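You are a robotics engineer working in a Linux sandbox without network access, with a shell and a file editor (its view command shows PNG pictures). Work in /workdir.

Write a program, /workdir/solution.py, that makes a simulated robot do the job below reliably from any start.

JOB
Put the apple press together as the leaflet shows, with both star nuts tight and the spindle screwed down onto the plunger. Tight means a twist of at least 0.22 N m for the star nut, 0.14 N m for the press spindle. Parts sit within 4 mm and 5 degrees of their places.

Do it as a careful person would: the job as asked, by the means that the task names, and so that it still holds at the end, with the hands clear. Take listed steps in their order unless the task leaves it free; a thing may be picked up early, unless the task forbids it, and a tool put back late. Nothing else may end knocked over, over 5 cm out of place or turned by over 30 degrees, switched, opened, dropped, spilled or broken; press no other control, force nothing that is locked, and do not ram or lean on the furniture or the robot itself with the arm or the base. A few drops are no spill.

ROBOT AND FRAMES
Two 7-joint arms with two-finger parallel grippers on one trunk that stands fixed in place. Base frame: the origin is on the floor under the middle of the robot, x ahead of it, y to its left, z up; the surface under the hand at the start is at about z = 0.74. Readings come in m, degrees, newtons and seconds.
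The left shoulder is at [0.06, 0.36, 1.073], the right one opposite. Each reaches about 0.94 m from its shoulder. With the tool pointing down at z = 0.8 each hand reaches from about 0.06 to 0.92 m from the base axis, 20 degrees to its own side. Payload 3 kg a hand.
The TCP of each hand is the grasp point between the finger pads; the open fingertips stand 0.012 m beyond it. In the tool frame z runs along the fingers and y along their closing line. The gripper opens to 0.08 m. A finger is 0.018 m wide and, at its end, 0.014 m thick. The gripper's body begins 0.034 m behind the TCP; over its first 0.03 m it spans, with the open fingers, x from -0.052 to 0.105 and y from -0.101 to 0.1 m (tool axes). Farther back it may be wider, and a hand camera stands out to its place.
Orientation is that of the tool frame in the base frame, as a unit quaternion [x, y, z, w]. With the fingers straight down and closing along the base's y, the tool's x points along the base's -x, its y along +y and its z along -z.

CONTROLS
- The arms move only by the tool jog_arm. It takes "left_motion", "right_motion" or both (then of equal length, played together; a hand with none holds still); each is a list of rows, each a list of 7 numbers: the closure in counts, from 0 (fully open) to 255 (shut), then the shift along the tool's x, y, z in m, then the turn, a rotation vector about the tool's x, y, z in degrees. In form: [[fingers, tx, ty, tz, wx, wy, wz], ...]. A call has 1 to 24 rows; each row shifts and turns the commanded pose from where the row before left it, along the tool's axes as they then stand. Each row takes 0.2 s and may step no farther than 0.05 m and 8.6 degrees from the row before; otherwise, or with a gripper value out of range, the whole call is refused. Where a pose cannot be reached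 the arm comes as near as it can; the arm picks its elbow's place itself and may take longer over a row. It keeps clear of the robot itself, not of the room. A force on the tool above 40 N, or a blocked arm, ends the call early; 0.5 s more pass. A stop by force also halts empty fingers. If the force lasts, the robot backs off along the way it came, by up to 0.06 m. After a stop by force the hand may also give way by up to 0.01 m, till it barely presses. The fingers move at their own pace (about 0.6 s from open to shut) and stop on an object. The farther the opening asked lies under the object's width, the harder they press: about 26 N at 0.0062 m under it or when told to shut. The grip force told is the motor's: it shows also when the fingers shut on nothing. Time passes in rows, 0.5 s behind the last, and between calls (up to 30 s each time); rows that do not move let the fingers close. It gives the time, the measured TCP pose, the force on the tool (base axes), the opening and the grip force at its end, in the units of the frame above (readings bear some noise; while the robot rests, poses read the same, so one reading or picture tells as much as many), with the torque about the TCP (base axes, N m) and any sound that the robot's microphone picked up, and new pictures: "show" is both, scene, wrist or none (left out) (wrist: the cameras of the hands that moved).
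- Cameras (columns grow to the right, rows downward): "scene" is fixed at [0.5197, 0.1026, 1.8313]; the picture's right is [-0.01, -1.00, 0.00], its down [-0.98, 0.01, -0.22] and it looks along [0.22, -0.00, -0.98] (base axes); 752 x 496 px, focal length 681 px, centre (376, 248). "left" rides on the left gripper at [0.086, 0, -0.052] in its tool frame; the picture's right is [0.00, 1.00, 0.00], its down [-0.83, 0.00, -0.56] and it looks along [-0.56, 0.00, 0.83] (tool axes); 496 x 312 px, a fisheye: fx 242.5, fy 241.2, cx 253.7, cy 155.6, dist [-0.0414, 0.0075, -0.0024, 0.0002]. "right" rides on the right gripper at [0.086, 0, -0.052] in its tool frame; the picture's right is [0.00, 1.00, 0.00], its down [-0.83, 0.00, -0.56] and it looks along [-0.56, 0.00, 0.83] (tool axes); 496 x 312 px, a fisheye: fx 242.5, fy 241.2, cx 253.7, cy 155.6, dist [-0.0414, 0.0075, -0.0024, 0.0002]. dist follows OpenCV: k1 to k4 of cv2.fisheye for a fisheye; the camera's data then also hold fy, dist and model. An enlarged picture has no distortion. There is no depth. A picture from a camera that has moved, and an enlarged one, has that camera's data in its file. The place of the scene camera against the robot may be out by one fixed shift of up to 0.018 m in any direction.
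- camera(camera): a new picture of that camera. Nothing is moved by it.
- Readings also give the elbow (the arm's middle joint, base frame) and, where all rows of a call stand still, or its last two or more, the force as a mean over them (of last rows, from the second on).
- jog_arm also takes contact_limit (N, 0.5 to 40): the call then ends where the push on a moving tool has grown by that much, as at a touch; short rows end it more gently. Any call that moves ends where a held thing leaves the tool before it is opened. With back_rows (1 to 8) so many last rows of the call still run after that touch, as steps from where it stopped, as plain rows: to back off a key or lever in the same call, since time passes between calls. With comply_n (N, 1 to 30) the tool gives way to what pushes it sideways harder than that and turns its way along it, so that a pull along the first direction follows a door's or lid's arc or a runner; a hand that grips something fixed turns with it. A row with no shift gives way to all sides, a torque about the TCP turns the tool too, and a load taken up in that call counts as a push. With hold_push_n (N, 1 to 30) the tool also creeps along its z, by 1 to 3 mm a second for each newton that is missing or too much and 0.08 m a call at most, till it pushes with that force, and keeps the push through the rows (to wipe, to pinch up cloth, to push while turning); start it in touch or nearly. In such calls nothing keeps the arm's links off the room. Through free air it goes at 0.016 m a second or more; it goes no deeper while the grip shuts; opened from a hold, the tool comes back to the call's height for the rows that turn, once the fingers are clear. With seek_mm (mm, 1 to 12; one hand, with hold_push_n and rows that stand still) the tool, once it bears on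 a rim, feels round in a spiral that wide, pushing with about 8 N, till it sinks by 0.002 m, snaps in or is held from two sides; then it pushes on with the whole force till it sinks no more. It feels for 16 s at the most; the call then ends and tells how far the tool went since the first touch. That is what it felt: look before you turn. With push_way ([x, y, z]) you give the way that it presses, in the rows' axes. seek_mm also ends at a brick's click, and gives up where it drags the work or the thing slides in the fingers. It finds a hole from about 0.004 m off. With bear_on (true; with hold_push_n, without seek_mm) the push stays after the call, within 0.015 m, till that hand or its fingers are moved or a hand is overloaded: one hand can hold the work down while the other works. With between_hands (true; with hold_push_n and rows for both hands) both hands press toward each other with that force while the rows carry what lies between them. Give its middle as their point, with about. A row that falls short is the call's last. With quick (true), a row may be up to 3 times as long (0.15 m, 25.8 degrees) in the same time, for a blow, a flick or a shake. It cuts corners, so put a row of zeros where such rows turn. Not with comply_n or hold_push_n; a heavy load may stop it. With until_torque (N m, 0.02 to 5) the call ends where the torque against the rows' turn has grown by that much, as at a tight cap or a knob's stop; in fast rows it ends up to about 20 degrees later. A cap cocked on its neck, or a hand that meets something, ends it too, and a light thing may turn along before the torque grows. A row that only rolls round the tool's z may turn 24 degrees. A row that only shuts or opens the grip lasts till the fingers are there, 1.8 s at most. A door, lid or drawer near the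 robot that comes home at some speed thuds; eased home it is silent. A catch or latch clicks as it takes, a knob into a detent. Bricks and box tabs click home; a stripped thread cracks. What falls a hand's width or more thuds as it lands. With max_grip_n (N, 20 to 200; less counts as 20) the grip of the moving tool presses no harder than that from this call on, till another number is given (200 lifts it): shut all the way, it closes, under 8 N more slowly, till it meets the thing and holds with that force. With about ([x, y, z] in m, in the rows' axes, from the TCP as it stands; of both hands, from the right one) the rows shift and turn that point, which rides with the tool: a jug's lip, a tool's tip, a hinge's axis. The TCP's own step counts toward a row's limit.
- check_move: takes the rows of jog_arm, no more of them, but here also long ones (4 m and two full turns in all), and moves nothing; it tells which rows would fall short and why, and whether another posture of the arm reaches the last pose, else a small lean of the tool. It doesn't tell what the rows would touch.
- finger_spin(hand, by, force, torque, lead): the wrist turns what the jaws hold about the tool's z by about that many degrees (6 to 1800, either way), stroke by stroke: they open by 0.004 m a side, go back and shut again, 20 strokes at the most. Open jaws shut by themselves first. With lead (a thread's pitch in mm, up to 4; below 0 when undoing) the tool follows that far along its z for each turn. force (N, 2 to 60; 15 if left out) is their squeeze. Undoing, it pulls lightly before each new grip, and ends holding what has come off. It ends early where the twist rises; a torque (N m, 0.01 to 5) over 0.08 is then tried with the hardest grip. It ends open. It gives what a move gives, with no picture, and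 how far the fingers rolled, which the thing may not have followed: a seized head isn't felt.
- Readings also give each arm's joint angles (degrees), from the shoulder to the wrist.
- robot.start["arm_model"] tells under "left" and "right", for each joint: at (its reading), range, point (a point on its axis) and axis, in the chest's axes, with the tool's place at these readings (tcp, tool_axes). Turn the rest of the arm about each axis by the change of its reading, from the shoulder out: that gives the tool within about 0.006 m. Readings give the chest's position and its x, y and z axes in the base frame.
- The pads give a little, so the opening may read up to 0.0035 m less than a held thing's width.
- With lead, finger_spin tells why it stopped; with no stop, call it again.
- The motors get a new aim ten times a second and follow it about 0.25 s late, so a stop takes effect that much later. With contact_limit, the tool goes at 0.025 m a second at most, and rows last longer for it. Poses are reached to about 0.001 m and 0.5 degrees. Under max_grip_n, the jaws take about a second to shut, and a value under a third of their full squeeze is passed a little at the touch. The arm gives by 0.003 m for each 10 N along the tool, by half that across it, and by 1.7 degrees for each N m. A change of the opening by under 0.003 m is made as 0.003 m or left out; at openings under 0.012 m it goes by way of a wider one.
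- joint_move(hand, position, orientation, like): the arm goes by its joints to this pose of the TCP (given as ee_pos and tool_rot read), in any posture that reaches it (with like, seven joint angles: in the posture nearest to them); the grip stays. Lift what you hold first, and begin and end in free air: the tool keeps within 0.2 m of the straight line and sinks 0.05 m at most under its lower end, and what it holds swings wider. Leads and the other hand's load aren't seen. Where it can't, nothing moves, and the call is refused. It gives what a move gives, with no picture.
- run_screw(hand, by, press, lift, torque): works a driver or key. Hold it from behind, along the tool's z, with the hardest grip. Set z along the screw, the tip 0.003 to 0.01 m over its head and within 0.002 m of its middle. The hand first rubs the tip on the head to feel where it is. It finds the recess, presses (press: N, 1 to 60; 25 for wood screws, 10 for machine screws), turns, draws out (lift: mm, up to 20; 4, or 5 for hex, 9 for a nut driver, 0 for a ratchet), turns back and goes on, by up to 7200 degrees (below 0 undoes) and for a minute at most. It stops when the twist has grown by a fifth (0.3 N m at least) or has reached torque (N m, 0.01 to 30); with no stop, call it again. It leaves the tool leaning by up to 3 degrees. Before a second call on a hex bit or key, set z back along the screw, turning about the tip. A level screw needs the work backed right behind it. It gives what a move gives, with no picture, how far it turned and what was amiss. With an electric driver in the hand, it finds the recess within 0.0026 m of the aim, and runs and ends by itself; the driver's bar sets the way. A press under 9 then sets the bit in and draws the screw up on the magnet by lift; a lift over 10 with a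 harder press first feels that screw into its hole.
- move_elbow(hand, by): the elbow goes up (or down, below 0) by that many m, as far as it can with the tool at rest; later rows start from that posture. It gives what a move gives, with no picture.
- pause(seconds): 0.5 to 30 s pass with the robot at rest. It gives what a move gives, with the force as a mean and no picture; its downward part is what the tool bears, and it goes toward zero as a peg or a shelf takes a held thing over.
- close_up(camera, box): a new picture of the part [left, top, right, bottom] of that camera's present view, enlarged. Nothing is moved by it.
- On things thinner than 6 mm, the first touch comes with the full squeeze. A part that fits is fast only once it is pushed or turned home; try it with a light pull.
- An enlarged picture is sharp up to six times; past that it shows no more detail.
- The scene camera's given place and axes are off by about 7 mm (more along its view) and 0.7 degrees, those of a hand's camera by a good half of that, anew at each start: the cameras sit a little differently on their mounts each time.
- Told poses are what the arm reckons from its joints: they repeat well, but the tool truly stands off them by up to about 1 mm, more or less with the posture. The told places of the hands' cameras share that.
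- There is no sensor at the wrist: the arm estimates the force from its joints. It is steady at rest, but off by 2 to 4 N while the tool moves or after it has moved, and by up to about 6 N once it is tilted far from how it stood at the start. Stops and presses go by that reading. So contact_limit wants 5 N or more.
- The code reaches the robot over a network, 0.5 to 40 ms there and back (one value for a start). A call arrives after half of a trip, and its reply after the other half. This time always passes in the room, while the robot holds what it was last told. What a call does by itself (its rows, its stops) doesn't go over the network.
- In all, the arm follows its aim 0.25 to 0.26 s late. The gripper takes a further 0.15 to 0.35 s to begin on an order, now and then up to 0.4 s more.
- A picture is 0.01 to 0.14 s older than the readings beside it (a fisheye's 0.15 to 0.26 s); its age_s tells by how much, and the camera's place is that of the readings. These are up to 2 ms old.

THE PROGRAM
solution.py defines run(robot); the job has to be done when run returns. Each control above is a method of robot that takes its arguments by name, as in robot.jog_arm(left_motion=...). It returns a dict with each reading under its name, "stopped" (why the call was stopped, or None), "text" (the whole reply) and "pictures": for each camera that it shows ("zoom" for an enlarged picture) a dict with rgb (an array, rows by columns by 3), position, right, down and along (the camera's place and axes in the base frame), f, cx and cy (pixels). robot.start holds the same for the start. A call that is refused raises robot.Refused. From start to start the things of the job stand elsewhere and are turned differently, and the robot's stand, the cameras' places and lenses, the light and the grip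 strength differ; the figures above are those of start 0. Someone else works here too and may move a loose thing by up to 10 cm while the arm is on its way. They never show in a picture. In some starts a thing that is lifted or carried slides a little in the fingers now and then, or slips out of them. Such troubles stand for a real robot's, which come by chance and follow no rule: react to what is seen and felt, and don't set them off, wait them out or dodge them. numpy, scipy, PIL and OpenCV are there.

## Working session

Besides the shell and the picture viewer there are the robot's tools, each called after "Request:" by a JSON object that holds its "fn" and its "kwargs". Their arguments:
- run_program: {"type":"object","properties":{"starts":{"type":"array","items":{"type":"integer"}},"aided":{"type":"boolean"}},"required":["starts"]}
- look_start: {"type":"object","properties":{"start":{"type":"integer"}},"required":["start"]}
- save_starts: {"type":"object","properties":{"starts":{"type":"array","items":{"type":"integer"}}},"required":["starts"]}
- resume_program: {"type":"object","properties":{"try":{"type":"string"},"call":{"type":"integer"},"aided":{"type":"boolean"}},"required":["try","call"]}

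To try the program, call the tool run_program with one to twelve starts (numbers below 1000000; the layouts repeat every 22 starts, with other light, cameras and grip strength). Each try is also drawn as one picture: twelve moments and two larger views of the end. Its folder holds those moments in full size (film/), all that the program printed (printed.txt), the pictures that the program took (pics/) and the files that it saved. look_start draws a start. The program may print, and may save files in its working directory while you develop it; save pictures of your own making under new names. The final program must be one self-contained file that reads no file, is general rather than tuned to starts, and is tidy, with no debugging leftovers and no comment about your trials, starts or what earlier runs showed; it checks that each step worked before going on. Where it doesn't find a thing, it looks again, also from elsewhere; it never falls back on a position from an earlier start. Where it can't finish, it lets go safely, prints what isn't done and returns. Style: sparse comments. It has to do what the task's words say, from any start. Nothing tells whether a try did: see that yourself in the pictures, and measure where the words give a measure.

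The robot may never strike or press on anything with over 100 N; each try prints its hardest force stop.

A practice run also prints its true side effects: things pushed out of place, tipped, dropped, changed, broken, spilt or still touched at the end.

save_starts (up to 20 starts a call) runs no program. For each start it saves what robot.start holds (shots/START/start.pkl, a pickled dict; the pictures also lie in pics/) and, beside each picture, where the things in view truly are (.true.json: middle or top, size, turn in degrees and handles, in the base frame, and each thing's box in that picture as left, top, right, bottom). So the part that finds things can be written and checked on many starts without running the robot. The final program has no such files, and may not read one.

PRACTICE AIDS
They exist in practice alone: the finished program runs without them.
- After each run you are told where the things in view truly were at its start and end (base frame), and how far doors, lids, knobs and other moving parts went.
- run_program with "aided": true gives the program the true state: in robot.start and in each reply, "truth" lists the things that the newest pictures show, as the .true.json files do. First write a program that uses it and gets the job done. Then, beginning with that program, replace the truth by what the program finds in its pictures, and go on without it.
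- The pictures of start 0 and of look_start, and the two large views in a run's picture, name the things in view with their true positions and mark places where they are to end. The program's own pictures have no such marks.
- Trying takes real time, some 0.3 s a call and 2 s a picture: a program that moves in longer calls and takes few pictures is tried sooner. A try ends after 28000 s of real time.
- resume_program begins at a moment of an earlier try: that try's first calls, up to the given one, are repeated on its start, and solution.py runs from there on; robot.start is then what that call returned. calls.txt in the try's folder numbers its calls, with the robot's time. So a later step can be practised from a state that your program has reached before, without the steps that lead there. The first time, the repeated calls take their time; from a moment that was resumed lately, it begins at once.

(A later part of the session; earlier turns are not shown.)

```bash
cd /workdir; cat > truth.py <<'E'
import json,glob,numpy as np
def truth(i):
    out=[]
    for c in ('scene','left','right'):
        for x in json.load(open(f'/workdir/shots/{i}/pics/000_{c}.true.json'))['things']:
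            if not any(o['name']==x['name'] and np.allclose(o['centre'],x['centre'],atol=2e-3) for o in out): out.append(x)
    return out
if __name__=='__main__':
    from collections import defaultdict
    D=defaultdict(list)
    for i in range(40):
        t=truth(i)
        for x in t: D[x['name']].append(x['centre']+[x['yaw']]+x['size'])
        print(i,' '.join(f"{x['name'].split()[-1][:4]}({x['centre'][0]:.3f},{x['centre'][1]:.3f},{x['yaw']:.0f})" for x in sorted(t,key=lambda x:x['name']) if x['name'] not in('spacer tube','press spindle')))
    np.set_printoptions(suppress=True,linewidth=200)
    for k,v in D.items():
        v=np.array(v); print(k,len(v),v.min(0),v.max(0))
E
python3 truth.py
```

```text
0 base(0.770,0.110,-90) beam(0.616,-0.179,-102) dish(0.668,0.342,-94) bloc(0.869,-0.219,-114) plun(0.824,0.348,-106) cage(0.823,0.479,-90) nut(0.737,-0.125,-65) nut(0.706,-0.224,-56)
1 base(0.770,0.110,-90) beam(0.609,-0.123,-113) dish(0.618,0.375,-88) plun(0.806,0.402,-84) cage(0.732,0.541,-98) nut(0.712,-0.129,-100) nut(0.745,-0.236,-57)
2 base(0.770,0.110,-90) beam(0.620,-0.110,-91) dish(0.678,0.337,-89) bloc(0.883,-0.166,-111) plun(0.841,0.362,-70) cage(0.779,0.521,-69) nut(0.775,-0.155,-91) nut(0.689,-0.144,-56)
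3 base(0.770,0.110,-90) beam(0.627,-0.103,-91) dish(0.623,0.341,-94) bloc(0.808,-0.198,-94) plun(0.787,0.341,-105) cage(0.839,0.506,-88) nut(0.709,-0.089,-75) nut(0.695,-0.175,-93)
4 beam(0.596,-0.080,-77) dish(0.640,0.338,-87) bloc(0.821,-0.183,-69) plun(0.827,0.315,-89) cage(0.816,0.489,-121) nut(0.699,-0.071,-66) nut(0.686,-0.171,-88)
5 base(0.770,0.110,-90) beam(0.595,-0.146,-74) dish(0.659,0.337,-85) plun(0.853,0.326,-107) cage(0.788,0.511,-80) nut(0.699,-0.138,-119) nut(0.690,-0.204,-95)
6 base(0.770,0.110,-90) beam(0.609,-0.125,-107) dish(0.660,0.350,-90) plun(0.836,0.385,-81) cage(0.807,0.542,-63) nut(0.788,-0.072,-128) nut(0.719,-0.126,-97)
7 beam(0.616,-0.148,-84) dish(0.639,0.339,-89) plun(0.824,0.354,-76) cage(0.662,0.520,-60) nut(0.691,-0.093,-69) nut(0.704,-0.166,-81)
8 base(0.770,0.110,-90) beam(0.638,-0.209,-84) dish(0.629,0.343,-87) bloc(0.803,-0.224,-86) plun(0.820,0.377,-91) cage(0.764,0.522,-81) nut(0.722,-0.112,-102) nut(0.709,-0.209,-82)
9 base(0.770,0.110,-90) beam(0.580,-0.144,-99) dish(0.636,0.333,-91) bloc(0.832,-0.152,-82) plun(0.794,0.366,-74) cage(0.710,0.534,-117) nut(0.672,-0.073,-98) nut(0.667,-0.243,-96)
10 base(0.770,0.110,-90) beam(0.621,-0.215,-97) dish(0.630,0.382,-89) bloc(0.785,-0.154,-90) plun(0.783,0.341,-111) cage(0.798,0.523,-108) nut(0.703,-0.083,-96) nut(0.700,-0.234,-96)
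11 base(0.770,0.110,-90) beam(0.590,-0.186,-103) dish(0.660,0.345,-91) bloc(0.808,-0.159,-86) plun(0.807,0.384,-89) cage(0.685,0.524,-64) nut(0.679,-0.150,-129) nut(0.688,-0.237,-68)
12 base(0.770,0.110,-90) beam(0.611,-0.160,-75) dish(0.626,0.368,-94) bloc(0.786,-0.209,-94) plun(0.816,0.304,-97) cage(0.823,0.508,-92) nut(0.708,-0.058,-94) nut(0.699,-0.178,-100)
13 base(0.770,0.110,-90) beam(0.576,-0.055,-83) dish(0.629,0.349,-95) bloc(0.832,-0.222,-79) plun(0.802,0.393,-109) cage(0.795,0.538,-81) nut(0.673,-0.053,-84) nut(0.727,-0.217,-82)
14 base(0.770,0.110,-90) beam(0.613,-0.085,-80) dish(0.628,0.358,-93) plun(0.796,0.321,-86) cage(0.807,0.503,-51) nut(0.716,-0.066,-118) nut(0.707,-0.248,-115)
15 base(0.770,0.110,-90) beam(0.631,-0.194,-95) dish(0.661,0.332,-90) bloc(0.839,-0.173,-111) plun(0.838,0.333,-111) cage(0.830,0.504,-70) nut(0.698,-0.141,-104) nut(0.707,-0.249,-91)
16 beam(0.616,-0.151,-92) dish(0.628,0.338,-84) bloc(0.819,-0.219,-91) plun(0.795,0.302,-101) cage(0.710,0.537,-71) nut(0.750,-0.051,-91) nut(0.737,-0.118,-87)
17 beam(0.587,-0.125,-81) dish(0.660,0.350,-90) bloc(0.834,-0.155,-71) plun(0.847,0.308,-91) cage(0.810,0.517,-102) nut(0.688,-0.140,-96) nut(0.706,-0.207,-102)
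18 base(0.770,0.110,-90) beam(0.603,-0.087,-74) dish(0.652,0.347,-88) bloc(0.804,-0.193,-94) plun(0.820,0.346,-98) cage(0.816,0.514,-97) nut(0.693,-0.155,-78) nut(0.707,-0.259,-91)
19 base(0.770,0.110,-90) beam(0.622,-0.165,-91) dish(0.625,0.365,-94) bloc(0.853,-0.210,-125) plun(0.838,0.340,-92) cage(0.827,0.472,-90) nut(0.711,-0.145,-69) nut(0.697,-0.228,-92)
20 base(0.770,0.110,-90) beam(0.617,-0.187,-111) dish(0.688,0.340,-86) plun(0.842,0.346,-96) cage(0.716,0.503,-85) nut(0.728,-0.112,-83) nut(0.735,-0.195,-79)
21 base(0.770,0.110,-90) beam(0.621,-0.175,-98) dish(0.660,0.342,-93) bloc(0.809,-0.168,-75) plun(0.829,0.311,-105) cage(0.660,0.516,-57) nut(0.702,-0.106,-114) nut(0.702,-0.174,-74)
22 base(0.770,0.110,-90) beam(0.616,-0.179,-102) dish(0.668,0.342,-94) plun(0.824,0.348,-106) cage(0.823,0.479,-90) nut(0.737,-0.125,-65) nut(0.706,-0.224,-56)
23 base(0.770,0.110,-90) beam(0.609,-0.123,-113) dish(0.618,0.375,-88) bloc(0.862,-0.189,-104) plun(0.806,0.402,-84) cage(0.732,0.541,-98) nut(0.712,-0.129,-100) nut(0.745,-0.236,-57)
24 base(0.770,0.110,-90) beam(0.620,-0.110,-91) dish(0.678,0.337,-89) leaf(1.027,0.284,-94) bloc(0.883,-0.166,-111) plun(0.841,0.362,-70) cage(0.779,0.521,-69) nut(0.775,-0.155,-91) nut(0.689,-0.144,-56)
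25 base(0.770,0.110,-90) beam(0.627,-0.103,-91) dish(0.623,0.341,-94) bloc(0.808,-0.198,-94) plun(0.787,0.341,-105) cage(0.839,0.506,-88) nut(0.709,-0.089,-75) nut(0.695,-0.175,-93)
26 base(0.770,0.110,-90) beam(0.596,-0.080,-77) dish(0.640,0.338,-87) bloc(0.821,-0.183,-69) plun(0.827,0.315,-89) cage(0.816,0.489,-121) nut(0.699,-0.071,-66) nut(0.686,-0.171,-88)
27 beam(0.595,-0.146,-74) dish(0.659,0.337,-85) bloc(0.812,-0.169,-84) plun(0.853,0.326,-107) cage(0.788,0.511,-80) nut(0.699,-0.138,-119) nut(0.690,-0.204,-95)
28 base(0.770,0.110,-90) beam(0.609,-0.125,-107) dish(0.660,0.350,-90) bloc(0.839,-0.227,-115) plun(0.836,0.385,-81) cage(0.807,0.542,-63) nut(0.788,-0.072,-128) nut(0.719,-0.126,-97)
29 base(0.770,0.110,-90) beam(0.616,-0.148,-84) dish(0.639,0.339,-89) plun(0.824,0.354,-76) cage(0.662,0.520,-60) nut(0.691,-0.093,-69) nut(0.704,-0.166,-81)
30 base(0.770,0.110,-90) beam(0.638,-0.209,-84) dish(0.629,0.343,-87) bloc(0.803,-0.224,-86) plun(0.820,0.377,-91) cage(0.764,0.522,-81) nut(0.722,-0.112,-102) nut(0.709,-0.209,-82)
31 beam(0.580,-0.144,-99) dish(0.636,0.333,-91) bloc(0.832,-0.152,-82) plun(0.794,0.366,-74) cage(0.710,0.534,-117) nut(0.672,-0.073,-98) nut(0.667,-0.243,-96)
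32 base(0.770,0.110,-90) beam(0.621,-0.215,-97) dish(0.630,0.382,-89) bloc(0.785,-0.154,-90) plun(0.783,0.341,-111) cage(0.798,0.523,-108) nut(0.703,-0.083,-96) nut(0.700,-0.234,-96)
33 base(0.770,0.110,-90) beam(0.590,-0.186,-103) dish(0.660,0.345,-91) plun(0.807,0.384,-89) cage(0.685,0.524,-64) nut(0.679,-0.150,-129) nut(0.688,-0.237,-68)
34 base(0.770,0.110,-90) beam(0.611,-0.160,-75) dish(0.626,0.368,-94) bloc(0.786,-0.209,-94) plun(0.816,0.304,-97) cage(0.823,0.508,-92) nut(0.708,-0.058,-94) nut(0.699,-0.178,-100)
35 base(0.770,0.110,-90) beam(0.576,-0.055,-83) dish(0.629,0.349,-95) bloc(0.832,-0.222,-79) plun(0.802,0.393,-109) cage(0.795,0.538,-81) nut(0.673,-0.053,-84) nut(0.727,-0.217,-82)
36 base(0.770,0.110,-90) beam(0.613,-0.085,-80) dish(0.628,0.358,-93) bloc(0.815,-0.190,-101) plun(0.796,0.321,-86) cage(0.807,0.503,-51) nut(0.716,-0.066,-118) nut(0.707,-0.248,-115)
37 beam(0.631,-0.194,-95) dish(0.661,0.332,-90) bloc(0.839,-0.173,-111) plun(0.838,0.333,-111) cage(0.830,0.504,-70) nut(0.698,-0.141,-104) nut(0.707,-0.249,-91)
38 base(0.770,0.110,-90) beam(0.616,-0.151,-92) dish(0.628,0.338,-84) plun(0.795,0.302,-101) cage(0.710,0.537,-71) nut(0.750,-0.051,-91) nut(0.737,-0.118,-87)
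39 base(0.770,0.110,-90) beam(0.587,-0.125,-81) dish(0.660,0.350,-90) bloc(0.834,-0.155,-71) plun(0.847,0.308,-91) cage(0.810,0.517,-102) nut(0.688,-0.140,-96) nut(0.706,-0.207,-102)
juice dish 40 [  0.618   0.332   0.755 -95.      0.16    0.16    0.031] [  0.688   0.382   0.755 -84.      0.16    0.16    0.031]
slatted cage 40 [   0.66     0.472    0.782 -121.       0.111    0.111    0.085] [  0.839   0.542   0.782 -51.      0.111   0.111   0.085]
press plunger 40 [   0.783    0.302    0.798 -111.       0.088    0.088    0.116] [  0.853   0.402   0.798 -70.      0.088   0.088   0.116]
spacer tube 80 [   0.784   -0.218    0.851 -125.       0.021    0.021    0.133] [  0.91   -0.078   0.851 -69.      0.021   0.021   0.133]
cross beam 40 [   0.576   -0.215    0.755 -113.       0.244    0.036    0.03 ] [  0.638  -0.055   0.755 -74.      0.244   0.036   0.03 ]
star nut 80 [   0.667   -0.259    0.751 -129.       0.036    0.036    0.022] [  0.788  -0.051   0.751 -56.      0.036   0.036   0.022]
press spindle 40 [   0.781   -0.299    0.792 -125.       0.053    0.053    0.096] [  0.858  -0.226   0.792 -69.      0.053   0.053   0.096]
peg block 30 [   0.785   -0.227    0.78  -125.       0.22     0.07     0.08 ] [  0.883  -0.152   0.78  -69.      0.22    0.07    0.08 ]
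apple press base 33 [  0.77    0.11    0.832 -90.      0.25    0.16    0.184] [  0.77    0.11    0.832 -90.      0.25    0.16    0.184]
leaflet 1 [  1.027   0.284   0.873 -94.      0.42    0.193   0.265] [  1.027   0.284   0.873 -94.      0.42    0.193   0.265]
```

Request:
{"fn": "look_start", "kwargs": {"start": 2}}

```text
time: 0.0
left_ee_pos: [0.611, 0.2483, 1.1107]
left_tool_rot: [0.0, 1.0, 0.0, -0.001]
left_ft_force: [0.0, 0.0, 0.0]
left_moment: [0.0, 0.0, 0.0]
left_width: 0.08
left_finger_force: 0.1
left_joint angles: [8.1, 1.0, 3.4, 111.3, -0.1, 67.7, 11.5]
left_elbow: [0.1462, 0.3431, 1.3879]
right_ee_pos: [0.6167, -0.1736, 1.049]
right_tool_rot: [0.0, 1.0, 0.0, 0.0]
right_ft_force: [0.0, 0.0, 0.0]
right_moment: [0.0, 0.0, 0.0]
right_width: 0.08
right_finger_force: 0.1
right_joint angles: [12.8, 7.9, 5.9, 111.9, -0.9, 60.3, 19.2]
right_elbow: [0.1799, -0.3239, 1.3748]
chest position: [0.0001, 0.0001, 1.073]
chest axes: [[1.0, 0.0, 0.0], [0.0, 1.0, 0.0], [0.0, 0.0, 1.0]]
pictures: runs/003_start2/pics/000_scene.png, runs/003_start2/pics/000_right.png, runs/003_start2/pics/000_left.png
```

```bash
cd /workdir; cat > solution.py <<'E'
import numpy as np, cv2, pickle
def run(robot):
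    boxes={'leaf':[0,150,330,440],'l1':[20,200,170,350],'l2':[150,130,300,280],'l3':[70,290,220,420],'l4':[180,220,300,340],
      'block':[360,130,470,240],'beam':[410,170,510,250],'base':[290,170,430,340],'plunger':[260,300,340,385],'dish':[315,345,440,450],'cage':[165,375,280,495]}
    for k,b in boxes.items():
        r=robot.close_up(camera='scene',box=b)
        p=r['pictures']['zoom']
        print(k,p['rgb'].shape,{a:b for a,b in p.items() if a!='rgb'}, r.get('time'))
    print(r['text'])
    r=robot.close_up(camera='left',box=[200,100,300,200])
    p=r['pictures']['zoom']
    print(p['rgb'].shape,{a:b for a,b in p.items() if a!='rgb'}, r.get('time'))
    print(r['text'])
    r=robot.close_up(camera='left',box=[0,0,496,312])
    p=r['pictures']['zoom']
    print(p['rgb'].shape,{a:b for a,b in p.items() if a!='rgb'}, r.get('time'))
    print(r.keys())
    print(dir(robot))
E
```

```text
(no output)
```

Request:
{"fn": "run_program", "kwargs": {"starts": [10]}}

```text
start 10: the program ran to its end; ended at 1 s after 13 calls; force stops 0; side effects: none; picture: runs/004_start10/film.png
truly, at the start (base frame, m): juice dish middle [0.63, 0.382, 0.755], turned -89.0 degrees; slatted cage middle [0.798, 0.523, 0.782], turned -108.0 degrees; press plunger middle [0.783, 0.341, 0.798], turned -111.0 degrees; spacer tube middle [0.784, -0.079, 0.851], turned -90.0 degrees; spacer tube middle [0.785, -0.144, 0.851], turned -90.0 degrees; cross beam middle [0.621, -0.215, 0.755], turned -97.0 degrees; star nut middle [0.703, -0.083, 0.751], turned -96.0 degrees; star nut middle [0.7, -0.234, 0.751], turned -96.0 degrees; press spindle middle [0.786, -0.229, 0.792], turned -90.0 degrees; peg block middle [0.785, -0.154, 0.78], turned -90.0 degrees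; apple press base middle [0.77, 0.11, 0.832], turned -90.0 degrees
truly, at the end (base frame, m): juice dish middle [0.63, 0.382, 0.755], turned -89.0 degrees; slatted cage middle [0.798, 0.523, 0.782], turned -108.0 degrees; press plunger middle [0.783, 0.341, 0.798], turned -111.0 degrees; spacer tube middle [0.784, -0.079, 0.851], turned -90.0 degrees; spacer tube middle [0.785, -0.144, 0.851], turned -90.0 degrees; cross beam middle [0.621, -0.215, 0.755], turned -97.0 degrees; star nut middle [0.703, -0.083, 0.751], turned -96.0 degrees; star nut middle [0.7, -0.234, 0.751], turned -96.0 degrees; press spindle middle [0.786, -0.229, 0.792], turned -90.0 degrees; peg block middle [0.785, -0.154, 0.78], turned -90.0 degrees; apple press base middle [0.77, 0.11, 0.832], turned -90.0 degrees
ge_s': 0.114} None
beam (496, 752, 3) {'position': array([0.4388, 0.8925, 1.4583]), 'right': array([-0.9274, -0.3741,  0.    ]), 'down': array([-0.2219,  0.55  , -0.8052]), 'along': array([ 0.3012, -0.7467, -0.5931]), 'f': 3520.6, 'cx': -144.8, 'cy': 483.6, 'age_s': 0.131} None
base (496, 752, 3) {'position': array([0.4388, 0.8925, 1.4583]), 'right': array([-0.9274, -0.3741,  0.    ]), 'down': array([-0.2219,  0.55  , -0.8052]), 'along': array([ 0.3012, -0.7467, -0.5931]), 'f': 1656.7, 'cx': 422.7, 'cy': 227.6, 'age_s': 0.124} None
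plunger (496, 752, 3) {'position': array([0.4388, 0.8925, 1.4583]), 'right': array([-0.9274, -0.3741,  0.    ]), 'down': array([-0.2219,  0.55  , -0.8052]), 'along': array([ 0.3012, -0.7467, -0.5931]), 'f': 3313.5, 'cx': 819.5, 'cy': -303.4, 'age_s': 0.141} None
dish (496, 752, 3) {'position': array([0.4388, 0.8925, 1.4583]), 'right': array([-0.9274, -0.3741,  0.    ]), 'down': array([-0.2219,  0.55  , -0.8052]), 'along': array([ 0.3012, -0.7467, -0.5931]), 'f': 2682.3, 'cx': 368.9, 'cy': -458.2, 'age_s': 0.124} None
cage (496, 752, 3) {'position': array([0.4388, 0.8925, 1.4583]), 'right': array([-0.9274, -0.3741,  0.    ]), 'down': array([-0.2219,  0.55  , -0.8052]), 'along': array([ 0.3012, -0.7467, -0.5931]), 'f': 2347.0, 'cx': 1010.5, 'cy': -524.9, 'age_s': 0.131} None
4.13 times; it has an f, cx and cy of its own
(496, 496, 3) {'position': array([0.3787, 0.2544, 1.107 ]), 'right': array([4.e-04, 1.e+00, 5.e-04]), 'down': array([ 8.274e-01, -6.000e-04,  5.618e-01]), 'along': array([ 5.618e-01,  2.000e-04, -8.274e-01]), 'f': 1154.9, 'cx': 266.9, 'cy': 276.5, 'age_s': 0.215} None
4.76 times; it has an f, cx and cy of its own
(496, 496, 3) {'position': array([0.3787, 0.2544, 1.107 ]), 'right': array([4.e-04, 1.e+00, 5.e-04]), 'down': array([ 8.273e-01, -6.000e-04,  5.618e-01]), 'along': array([ 5.618e-01,  2.000e-04, -8.273e-01]), 'f': 115.7, 'cx': 247.8, 'cy': 247.8, 'age_s': 0.199} None
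dict_keys(['stopped', 'text', '0.48 times; it has an f, cx and cy of its own', 'pictures'])
['Refused', '__class__', '__delattr__', '__dict__', '__dir__', '__doc__', '__eq__', '__firstlineno__', '__format__', '__ge__', '__getattr__', '__getattribute__', '__getstate__', '__gt__', '__hash__', '__init__', '__init_subclass__', '__le__', '__lt__', '__module__', '__ne__', '__new__', '__reduce__', '__reduce_ex__', '__repr__', '__setattr__', '__sizeof__', '__static_attributes__', '__str__', '__subclasshook__', '__weakref__', '_answer', '_n', 'start']
```

```bash
cd /workdir; ls -R runs/004_start10; cat runs/004_start10/calls.txt
```

```text
runs/004_start10:
calls.txt
film
film.png
pics
printed.txt
solution.py

runs/004_start10/film:
00_0s.png
01_0s.png
02_0s.png
03_0s.png
04_0s.png
05_0s.png
06_1s.png
07_1s.png
08_1s.png
09_1s.png
10_1s.png
11_1s.png

runs/004_start10/pics:
000_left.json
000_left.png
000_right.json
000_right.png
000_scene.json
000_scene.png
001_zoom.json
001_zoom.png
002_zoom.json
002_zoom.png
003_zoom.json
003_zoom.png
004_zoom.json
004_zoom.png
005_zoom.json
005_zoom.png
006_zoom.json
006_zoom.png
007_zoom.json
007_zoom.png
008_zoom.json
008_zoom.png
009_zoom.json
009_zoom.png
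010_zoom.json
010_zoom.png
011_zoom.json
011_zoom.png
012_zoom.json
012_zoom.png
013_zoom.json
013_zoom.png
1 0.0 s close_up
2 0.1 s close_up
3 0.1 s close_up
4 0.2 s close_up
5 0.2 s close_up
6 0.3 s close_up
7 0.3 s close_up
8 0.4 s close_up
9 0.4 s close_up
10 0.5 s close_up
11 0.5 s close_up
12 0.6 s close_up
13 0.6 s close_up
```

```bash
cd /workdir; cat > mont.py <<'E'
import sys,cv2,numpy as np
def mont(files,out,cols=2,scale=1.0):
    ims=[cv2.imread(f) if isinstance(f,str) else f for f in files]
    if scale!=1: ims=[cv2.resize(i,None,fx=scale,fy=scale,interpolation=cv2.INTER_AREA if scale<1 else cv2.INTER_CUBIC) for i in ims]
    h=max(i.shape[0] for i in ims); w=max(i.shape[1] for i in ims)
    rows=(len(ims)+cols-1)//cols
    M=np.zeros((rows*h,cols*w,3),np.uint8)
    for k,i in enumerate(ims):
        M[k//cols*h:k//cols*h+i.shape[0],k%cols*w:k%cols*w+i.shape[1]]=i
    cv2.imwrite(out,M)
if __name__=='__main__':
    mont(sys.argv[4:],sys.argv[1],int(sys.argv[2]),float(sys.argv[3]))
E
P=runs/004_start10/pics; python3 mont.py v/a.png 2 1 $P/00[2-5]_zoom.png;  python3 mont.py v/b.png 2 1 $P/00[6-9]_zoom.png $P/01[01]_zoom.png
```

```text
(no output)
```

View /workdir/v/a.png

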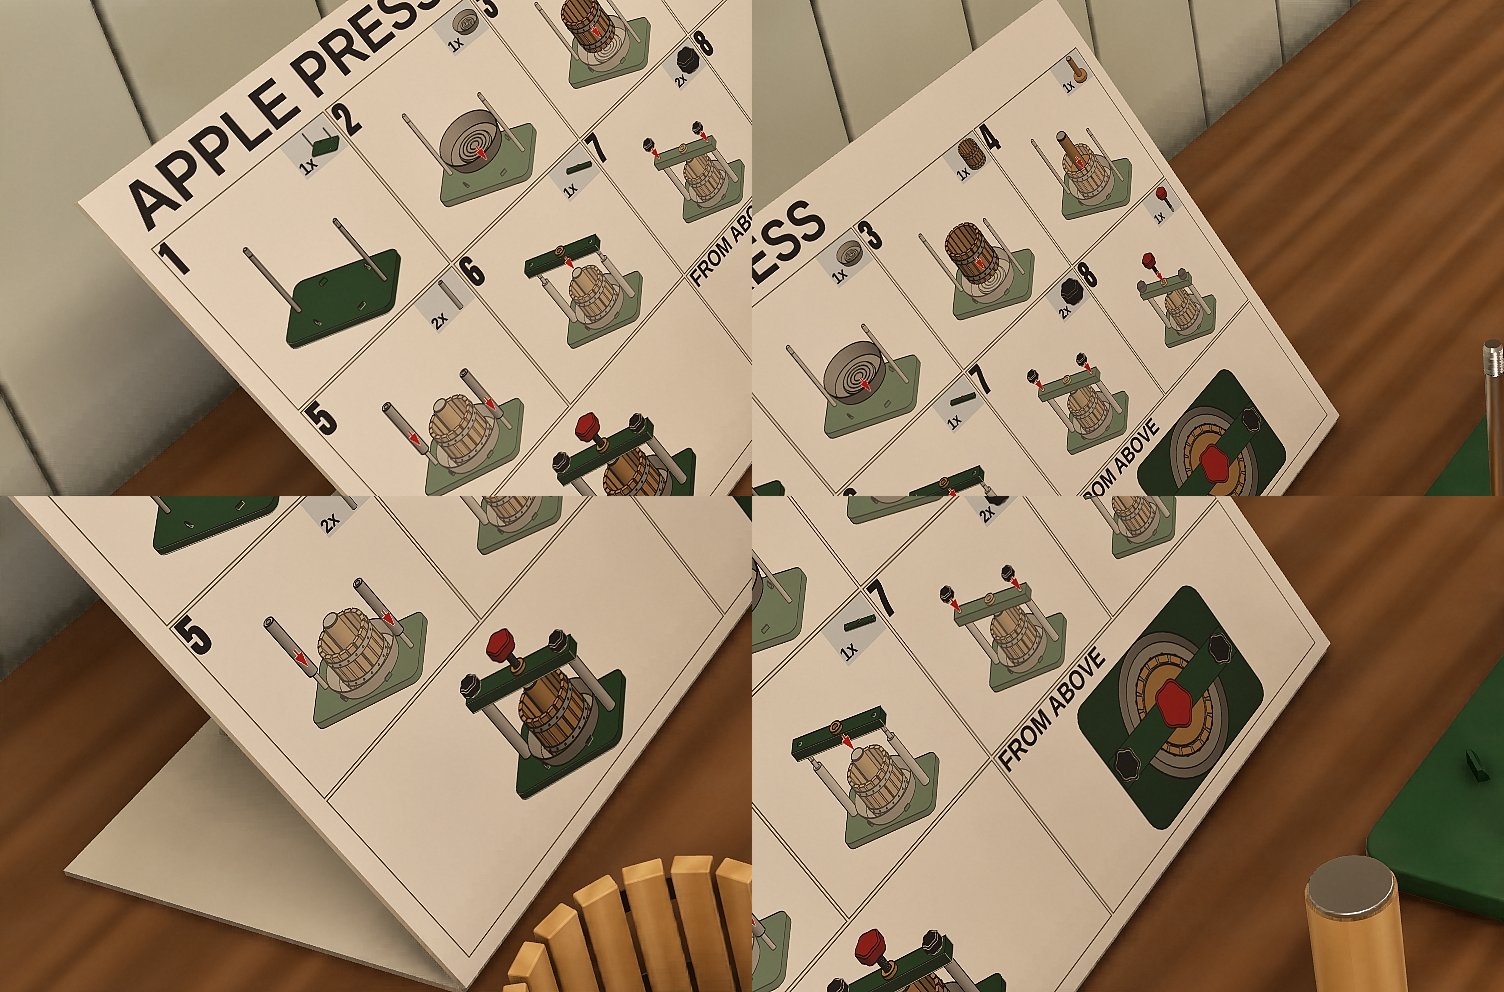

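View /workdir/v/b.png

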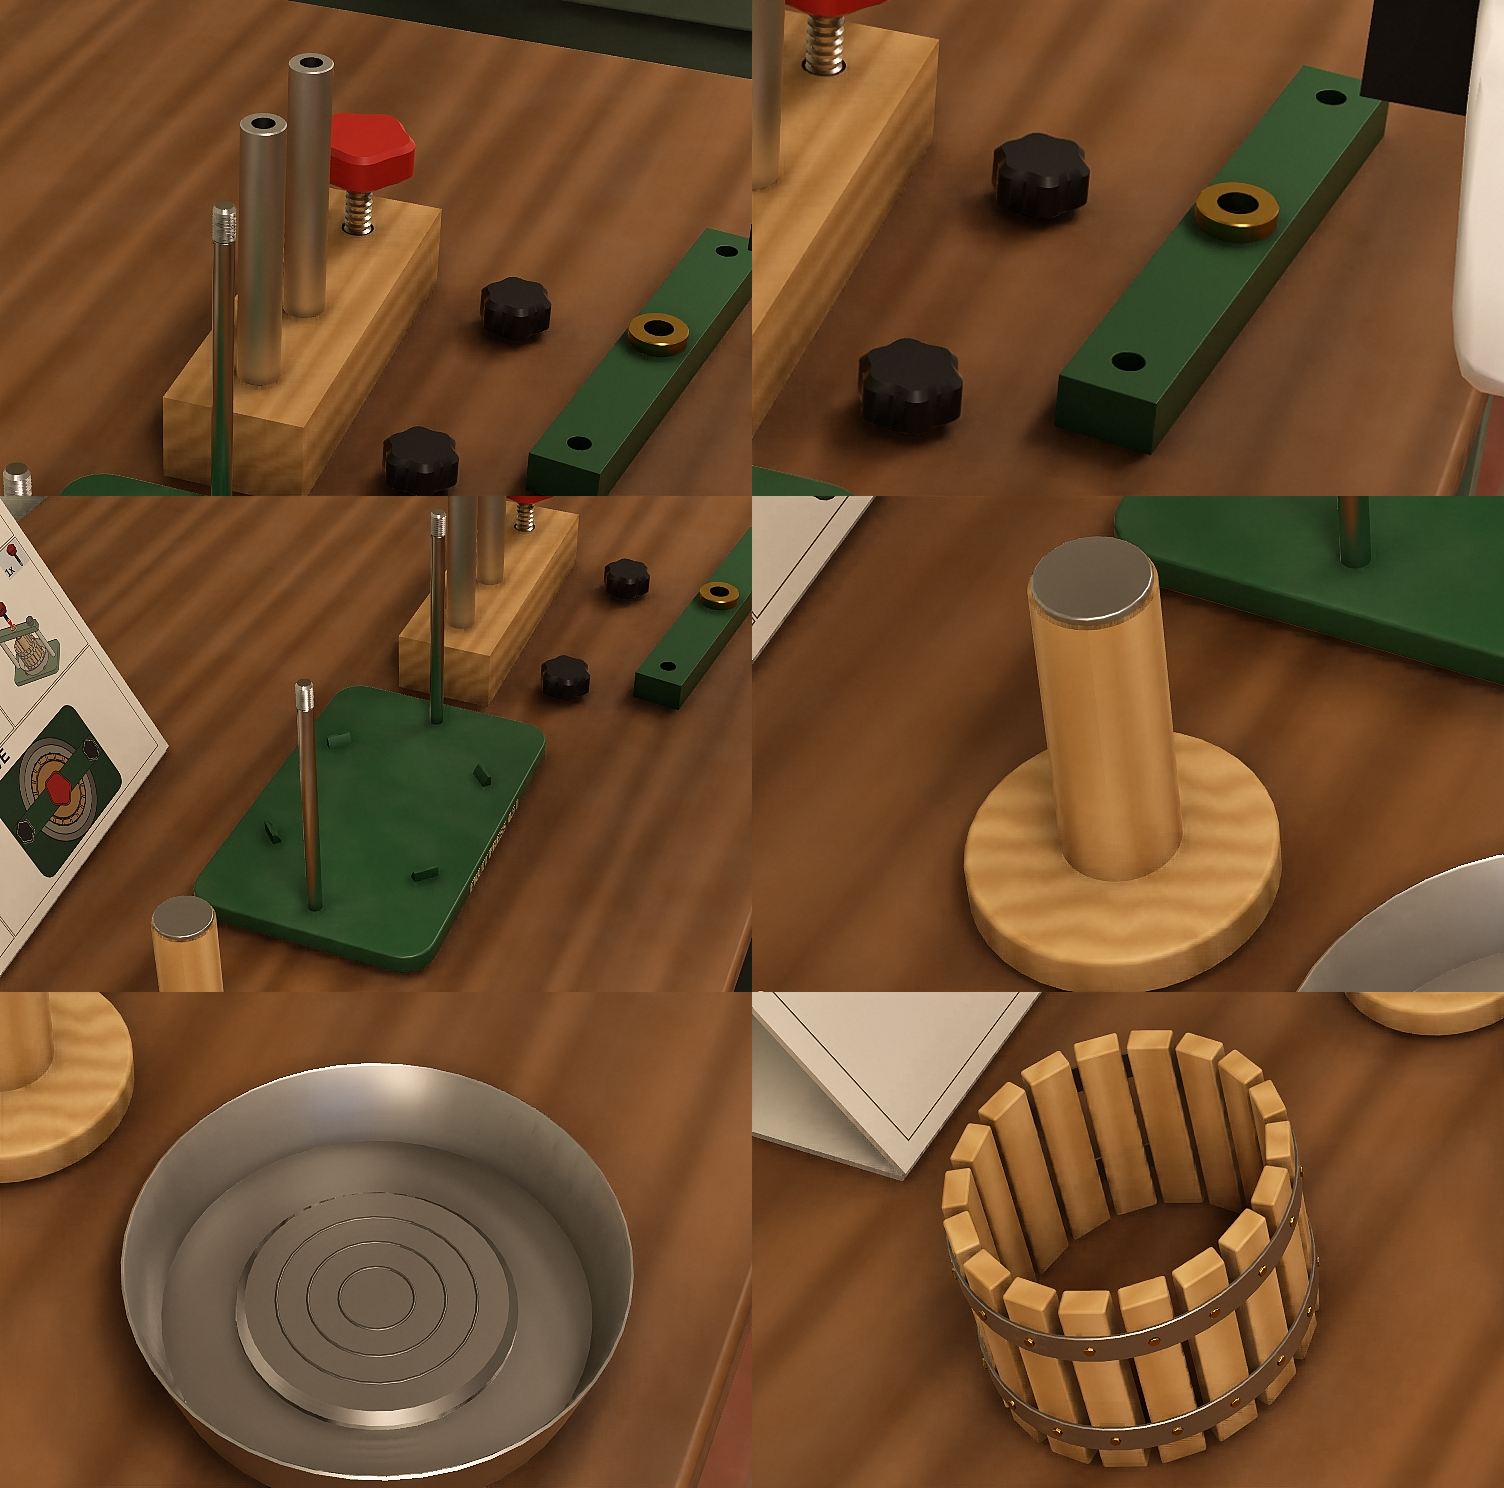

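```bash
cd /workdir; python3 -c "
import numpy,scipy,cv2,PIL; print(numpy.__version__,scipy.__version__,cv2.__version__,PIL.__version__, hasattr(cv2,'SIFT_create'))
import importlib
for m in ['matplotlib','sklearn','torch','numba','skimage']:
    try: importlib.import_module(m); print(m,'ok')
    except Exception as e: print(m,'no')
"
mkdir -p src; cat > src/xlib.py <<'E'
import numpy as np, cv2, pickle, time
from scipy.spatial.transform import Rotation as Rot
np.set_printoptions(precision=4, suppress=True, linewidth=200)
DOWN=np.diag([-1.,1,-1])
def rz(d): return Rot.from_euler('z',d,degrees=True).as_matrix()
def ry(d): return Rot.from_euler('y',d,degrees=True).as_matrix()
def rx(d): return Rot.from_euler('x',d,degrees=True).as_matrix()
def orient(yaw=0,tilt=0,roll=0):
    "fingers lean by tilt toward heading yaw; roll about tool z (0: camera on the near side)"
    return rz(yaw)@ry(-tilt)@DOWN@rz(roll)
LOG=[]
class Arm:
    def __init__(s,robot,name):
        s.r=robot; s.n=name; s.g=0; s.take(robot.start); s.sync()
        w=robot.start[name+'_width']
        s.g=255 if robot.start[name+'_finger_force']>5 else int(round((0.08-w)/0.08*255))
        s.g=max(s.g,0)
    def take(s,d):
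        s.d=d; n=s.n
        s.p=np.array(d[n+'_ee_pos']); s.R=Rot.from_quat(d[n+'_tool_rot']).as_matrix()
        s.F=np.array(d[n+'_ft_force']); s.M=np.array(d[n+'_moment']); s.w=d[n+'_width']; s.q=np.array(d[n+'_joint angles']); s.ff=d[n+'_finger_force']
    def sync(s): s.cp=s.p.copy(); s.cR=s.R.copy()
    def rep(s,tag=''):
        print(f"[{s.n[0]}] {tag} t={s.d['time']} p={s.p} err={(s.p-s.cp)*1000} rerr={np.degrees(Rot.from_matrix(s.R@s.cR.T).as_rotvec()).round(2)} F={s.F} M={s.M} w={s.w} ff={s.ff} q={s.q} stop={s.d['stopped']}")
        extra=[l for l in s.d['text'].split('\n') if not l.startswith(('left_','right_','time','chest','truth'))]
        if extra: print('     ',extra)
    def rows(s,p,R,step=0.04,turn=8,p0=None,R0=None):
        p0=s.p if p0 is None else p0; R0=s.R if R0 is None else R0
        rv=Rot.from_matrix(R0.T@R).as_rotvec()
        n=int(max(1,np.ceil(np.linalg.norm(p-p0)/step),np.ceil(np.degrees(np.linalg.norm(rv))/turn)))
        out=[]
        for i in range(n):
            Ri=R0@Rot.from_rotvec(rv*i/n).as_matrix()
            out.append([s.g,*(Ri.T@(p-p0)/n),*np.degrees(rv/n)])
        return [[int(r[0])]+[float(v) for v in r[1:]] for r in out]
    def jog(s,rows,tag='',**kw):
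        for i in range(0,len(rows),24):
            s.take(s.r.jog_arm(**{s.n+'_motion':rows[i:i+24]},**kw))
            if s.d['stopped']: break
        s.rep(tag)
        return s.d['stopped']
    def go(s,p,R=None,step=0.04,turn=8,tag='go',**kw):
        p=np.array(p,float); R=s.cR if R is None else R
        rows=s.rows(p,R,step,turn); s.cp=p; s.cR=R
        return s.jog(rows,tag,**kw)
    def jmove(s,p,R,like=None):
        kw={} if like is None else {'like':list(like)}
        s.cp=np.array(p,float); s.cR=R
        s.take(s.r.joint_move(hand=s.n,position=[float(v) for v in p],orientation=[float(v) for v in Rot.from_matrix(R).as_quat()],**kw)); s.rep('jmove')
    def grip(s,w,**kw):
        s.g=int(np.clip(round((0.08-w)/0.08*255),0,255))
        return s.jog([[s.g,0,0,0,0,0,0]],'grip',**kw)
    def check(s,p,R):
        rows=s.rows(np.array(p,float),R,10,720)
        t=s.r.check_move(**{s.n+'_motion':rows})['text']; print('check',p,t)
    def snap(s,tag,box=None):
        d=s.r.camera(camera=s.n) if box is None else s.r.close_up(camera=s.n,box=[float(b) for b in box])
        pic=list(d['pictures'].values())[0]
        LOG.append(dict(tag=tag,hand=s.n,p=s.p.copy(),R=s.R.copy(),w=s.w,q=s.q.copy(),pic=pic,truth=d.get('truth')))
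        return pic
    def zoom(s,tag,P,half=45):
        c=s.p+s.R@[0.086,0,-0.052]; A=s.R@np.array([[0,1,0],[-0.8274,0,-0.5615],[-0.5615,0,0.8274]]).T
        v=A.T@(np.array(P)-c); r=np.hypot(v[0],v[1]); th=np.arctan2(r,v[2]); td=th*(1-0.0414*th**2+0.0075*th**4)
        u=253.7+242.5*td*v[0]/r; w=155.6+241.2*td*v[1]/r
        return s.snap(tag,[max(u-half,0),max(w-half,0),min(u+half,496),min(w+half,312)])
def scene_zoom(robot,P,half=50,cam=None):
    c=cam or pickle.loads(pickle.dumps(robot.start['pictures']['scene']))
    v=np.array(P)-c['position']; u=c['cx']+c['f']*v@c['right']/(v@c['along']); w=c['cy']+c['f']*v@c['down']/(v@c['along'])
    d=robot.close_up(camera='scene',box=[float(u-half*1.5),float(w-half),float(u+half*1.5),float(w+half)])
    return d
def save(): pickle.dump(LOG,open('log.pkl','wb'))
def things(d,name): return [t for t in d['truth'] if t['name']==name]
E
cat > src/e1.py <<'E'
def run(robot):
    L=Arm(robot,'left'); R=Arm(robot,'right')
    print(robot.start.get('truth'))
    L.go([0.6,0.3,1.05],orient())
    L.go([0.6,0.3,1.05],orient())
    L.jog([[0,0,0,0,0,0,0]])
    R.go([0.55,-0.35,1.05],orient())
    for z in (0.92,0.96,1.0,1.06):
        L.check([0.77,0.01,z],orient())
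    L.check([0.853,0.326,0.84],orient())
    L.check([0.853,0.326,0.95],orient())
    L.go([0.7,0.1,1.0],orient(-20))
    L.go([0.77,0.01,0.96],orient(-20))
    L.go([0.77,0.01,0.96],orient(-20))
    L.jog([[0,0,0,0,0,0,24]]*3); L.sync()
    L.jog([[0,0,0,0,0,0,-24]]*6); L.sync()
    L.snap('a')
    L.go([0.6,0.3,1.05],orient())
    R.check([0.77,0.01,0.93],orient())
    R.go([0.7,-0.1,1.0],orient(20))
    R.go([0.77,0.01,0.96],orient(20))
    R.go([0.77,0.01,0.96],orient(20))
    R.go([0.6,-0.2,1.05],orient(20,0,90))
    R.go([0.6,-0.2,1.05],orient(20,0,180))
    R.snap('a')
    R.go([0.6,-0.2,1.05],orient(20,34,180))
    R.snap('a')
    R.go([0.7,-0.1,1.05],orient(38,55,180))
    R.snap('a')
    L.go([0.5,0.5,1.05],orient())
    R.go([0.77,0.21,1.05],orient(38,55,180))
    R.snap('a')
    R.go([0.77,0.21,0.96],orient(38,55,180))
    R.snap('a')
    R.check([0.77,0.21,0.88],orient(38,55,180))
    R.check([0.77,0.21,0.88],orient(20,55,180))
    R.check([0.77,0.21,0.88],orient(10,55,180))
    save()
E
cat src/xlib.py src/e1.py > solution.py
```

```text
2.3.5 1.16.1 4.12.0 12.3.0 True
matplotlib no
sklearn no
torch no
numba no
skimage no
```

Request:
{"fn": "run_program", "kwargs": {"starts": [2], "aided": true}}

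```text
start 2: the program ran to its end; ended at 33 s after 36 calls; force stops 0; side effects: none; picture: runs/005_start2/film.png
truly, at the start (base frame, m): juice dish middle [0.678, 0.337, 0.755], turned -89.0 degrees; slatted cage middle [0.779, 0.521, 0.782], turned -69.0 degrees; press plunger middle [0.841, 0.362, 0.798], turned -70.0 degrees; spacer tube middle [0.91, -0.096, 0.851], turned -111.0 degrees; spacer tube middle [0.887, -0.156, 0.851], turned -111.0 degrees; cross beam middle [0.62, -0.11, 0.755], turned -91.0 degrees; star nut middle [0.775, -0.155, 0.751], turned -91.0 degrees; star nut middle [0.689, -0.144, 0.751], turned -56.0 degrees; press spindle middle [0.856, -0.236, 0.792], turned -111.0 degrees; peg block middle [0.883, -0.166, 0.78], turned -111.0 degrees; apple press base middle [0.77, 0.11, 0.832], turned -90.0 degrees
truly, at the end (base frame, m): juice dish middle [0.678, 0.337, 0.755], turned -89.0 degrees; slatted cage middle [0.779, 0.521, 0.782], turned -69.0 degrees; press plunger middle [0.841, 0.362, 0.798], turned -70.0 degrees; spacer tube middle [0.91, -0.096, 0.851], turned -111.0 degrees; spacer tube middle [0.887, -0.156, 0.851], turned -111.0 degrees; cross beam middle [0.62, -0.11, 0.755], turned -91.0 degrees; star nut middle [0.775, -0.155, 0.751], turned -91.0 degrees; star nut middle [0.689, -0.144, 0.751], turned -56.0 degrees; press spindle middle [0.856, -0.236, 0.792], turned -111.0 degrees; peg block middle [0.883, -0.166, 0.78], turned -111.0 degrees
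2  0.13 0.03] w=0.08 ff=0.0 q=[  78.6   99.  -118.8  110.3   88.6  119.7  118.7] stop=None
      ['right hand out of reach, approached as far as the arm can: row 1 (row 1: joint 2, 7 at its end (1 is at the shoulder); short by 0.0 m and 7.0 degrees)', "right joints allow a turn about the tool's z of: [0.0, -330.0]"]
[r] go t=29.3 p=[ 0.6007 -0.1986  1.051 ] err=[-99.3 -98.6   1. ] rerr=[-30.72  44.47  -6.03] F=[ 0.9 -0.7  0.1] M=[0.09 0.12 0.05] w=0.08 ff=0.0 q=[  78.8   98.7 -118.7  110.7   89.3  119.4  119. ] stop=None
      ['right hand out of reach, approached as far as the arm can: row 1 (row 1: joint 2, 7 at its end (1 is at the shoulder); short by 0.018 m and 7.0 degrees)', "right joints allow a turn about the tool's z of: [0.0, -330.0]"]
[l] go t=31.1 p=[0.4998 0.4996 1.0517] err=[-0.2 -0.4  1.7] rerr=[ 0.    0.34 -0.11] F=[ 0.9  0.  -0.3] M=[0.02 0.03 0.2 ] w=0.08 ff=0.0 q=[ -2.1 -13.7 -14.9 136.2  -4.3  57.4 -14.3] stop=None
      ["left joints allow a turn about the tool's z of: [200.0, -140.0]"]
[r] go t=31.8 p=[ 0.6011 -0.196   1.051 ] err=[-168.9 -406.     1. ] rerr=[-31.24  43.99  -5.81] F=[ 0.7 -1.  -0.1] M=[0.06 0.07 0.05] w=0.08 ff=0.0 q=[  79.1   99.  -118.7  110.7   89.4  119.   118.8] stop=None
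      ['right hand out of reach, approached as far as the arm can: row 1 (row 1: joint 2, 7 at its end (1 is at the shoulder); short by 0.034 m and 4.0 degrees)', "right joints allow a turn about the tool's z of: [0.0, -330.0]"]
[r] go t=32.6 p=[ 0.6013 -0.1944  1.0511] err=[-168.7 -404.4   91.1] rerr=[-30.88  43.63  -5.77] F=[ 1.1 -1.6 -0.2] M=[0.14 0.11 0.04] w=0.08 ff=0.0 q=[  79.4   98.9 -118.6  111.    89.8  118.8  119. ] stop=None
      ['right hand out of reach, approached as far as the arm can: row 1 (row 1: joint 2, 7 at its end (1 is at the shoulder); short by 0.036 m and 4.0 degrees)', "right joints allow a turn about the tool's z of: [0.0, -320.0]"]
check [0.77, 0.21, 0.88] right hand would fall short: row 1 (row 1: joint 2, 7 at its end (1 is at the shoulder); short by 0.466 m and 53.0 degrees; another posture of the arm reaches the last pose)
check [0.77, 0.21, 0.88] right hand would fall short: row 1 (row 1: joint 2, 7 at its end (1 is at the shoulder); short by 0.47 m and 54.0 degrees; another posture of the arm reaches the last pose)
check [0.77, 0.21, 0.88] right hand would fall short: row 1 (row 1: joint 2, 7 at its end (1 is at the shoulder); short by 0.47 m and 58.0 degrees; another posture of the arm reaches the last pose)
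```

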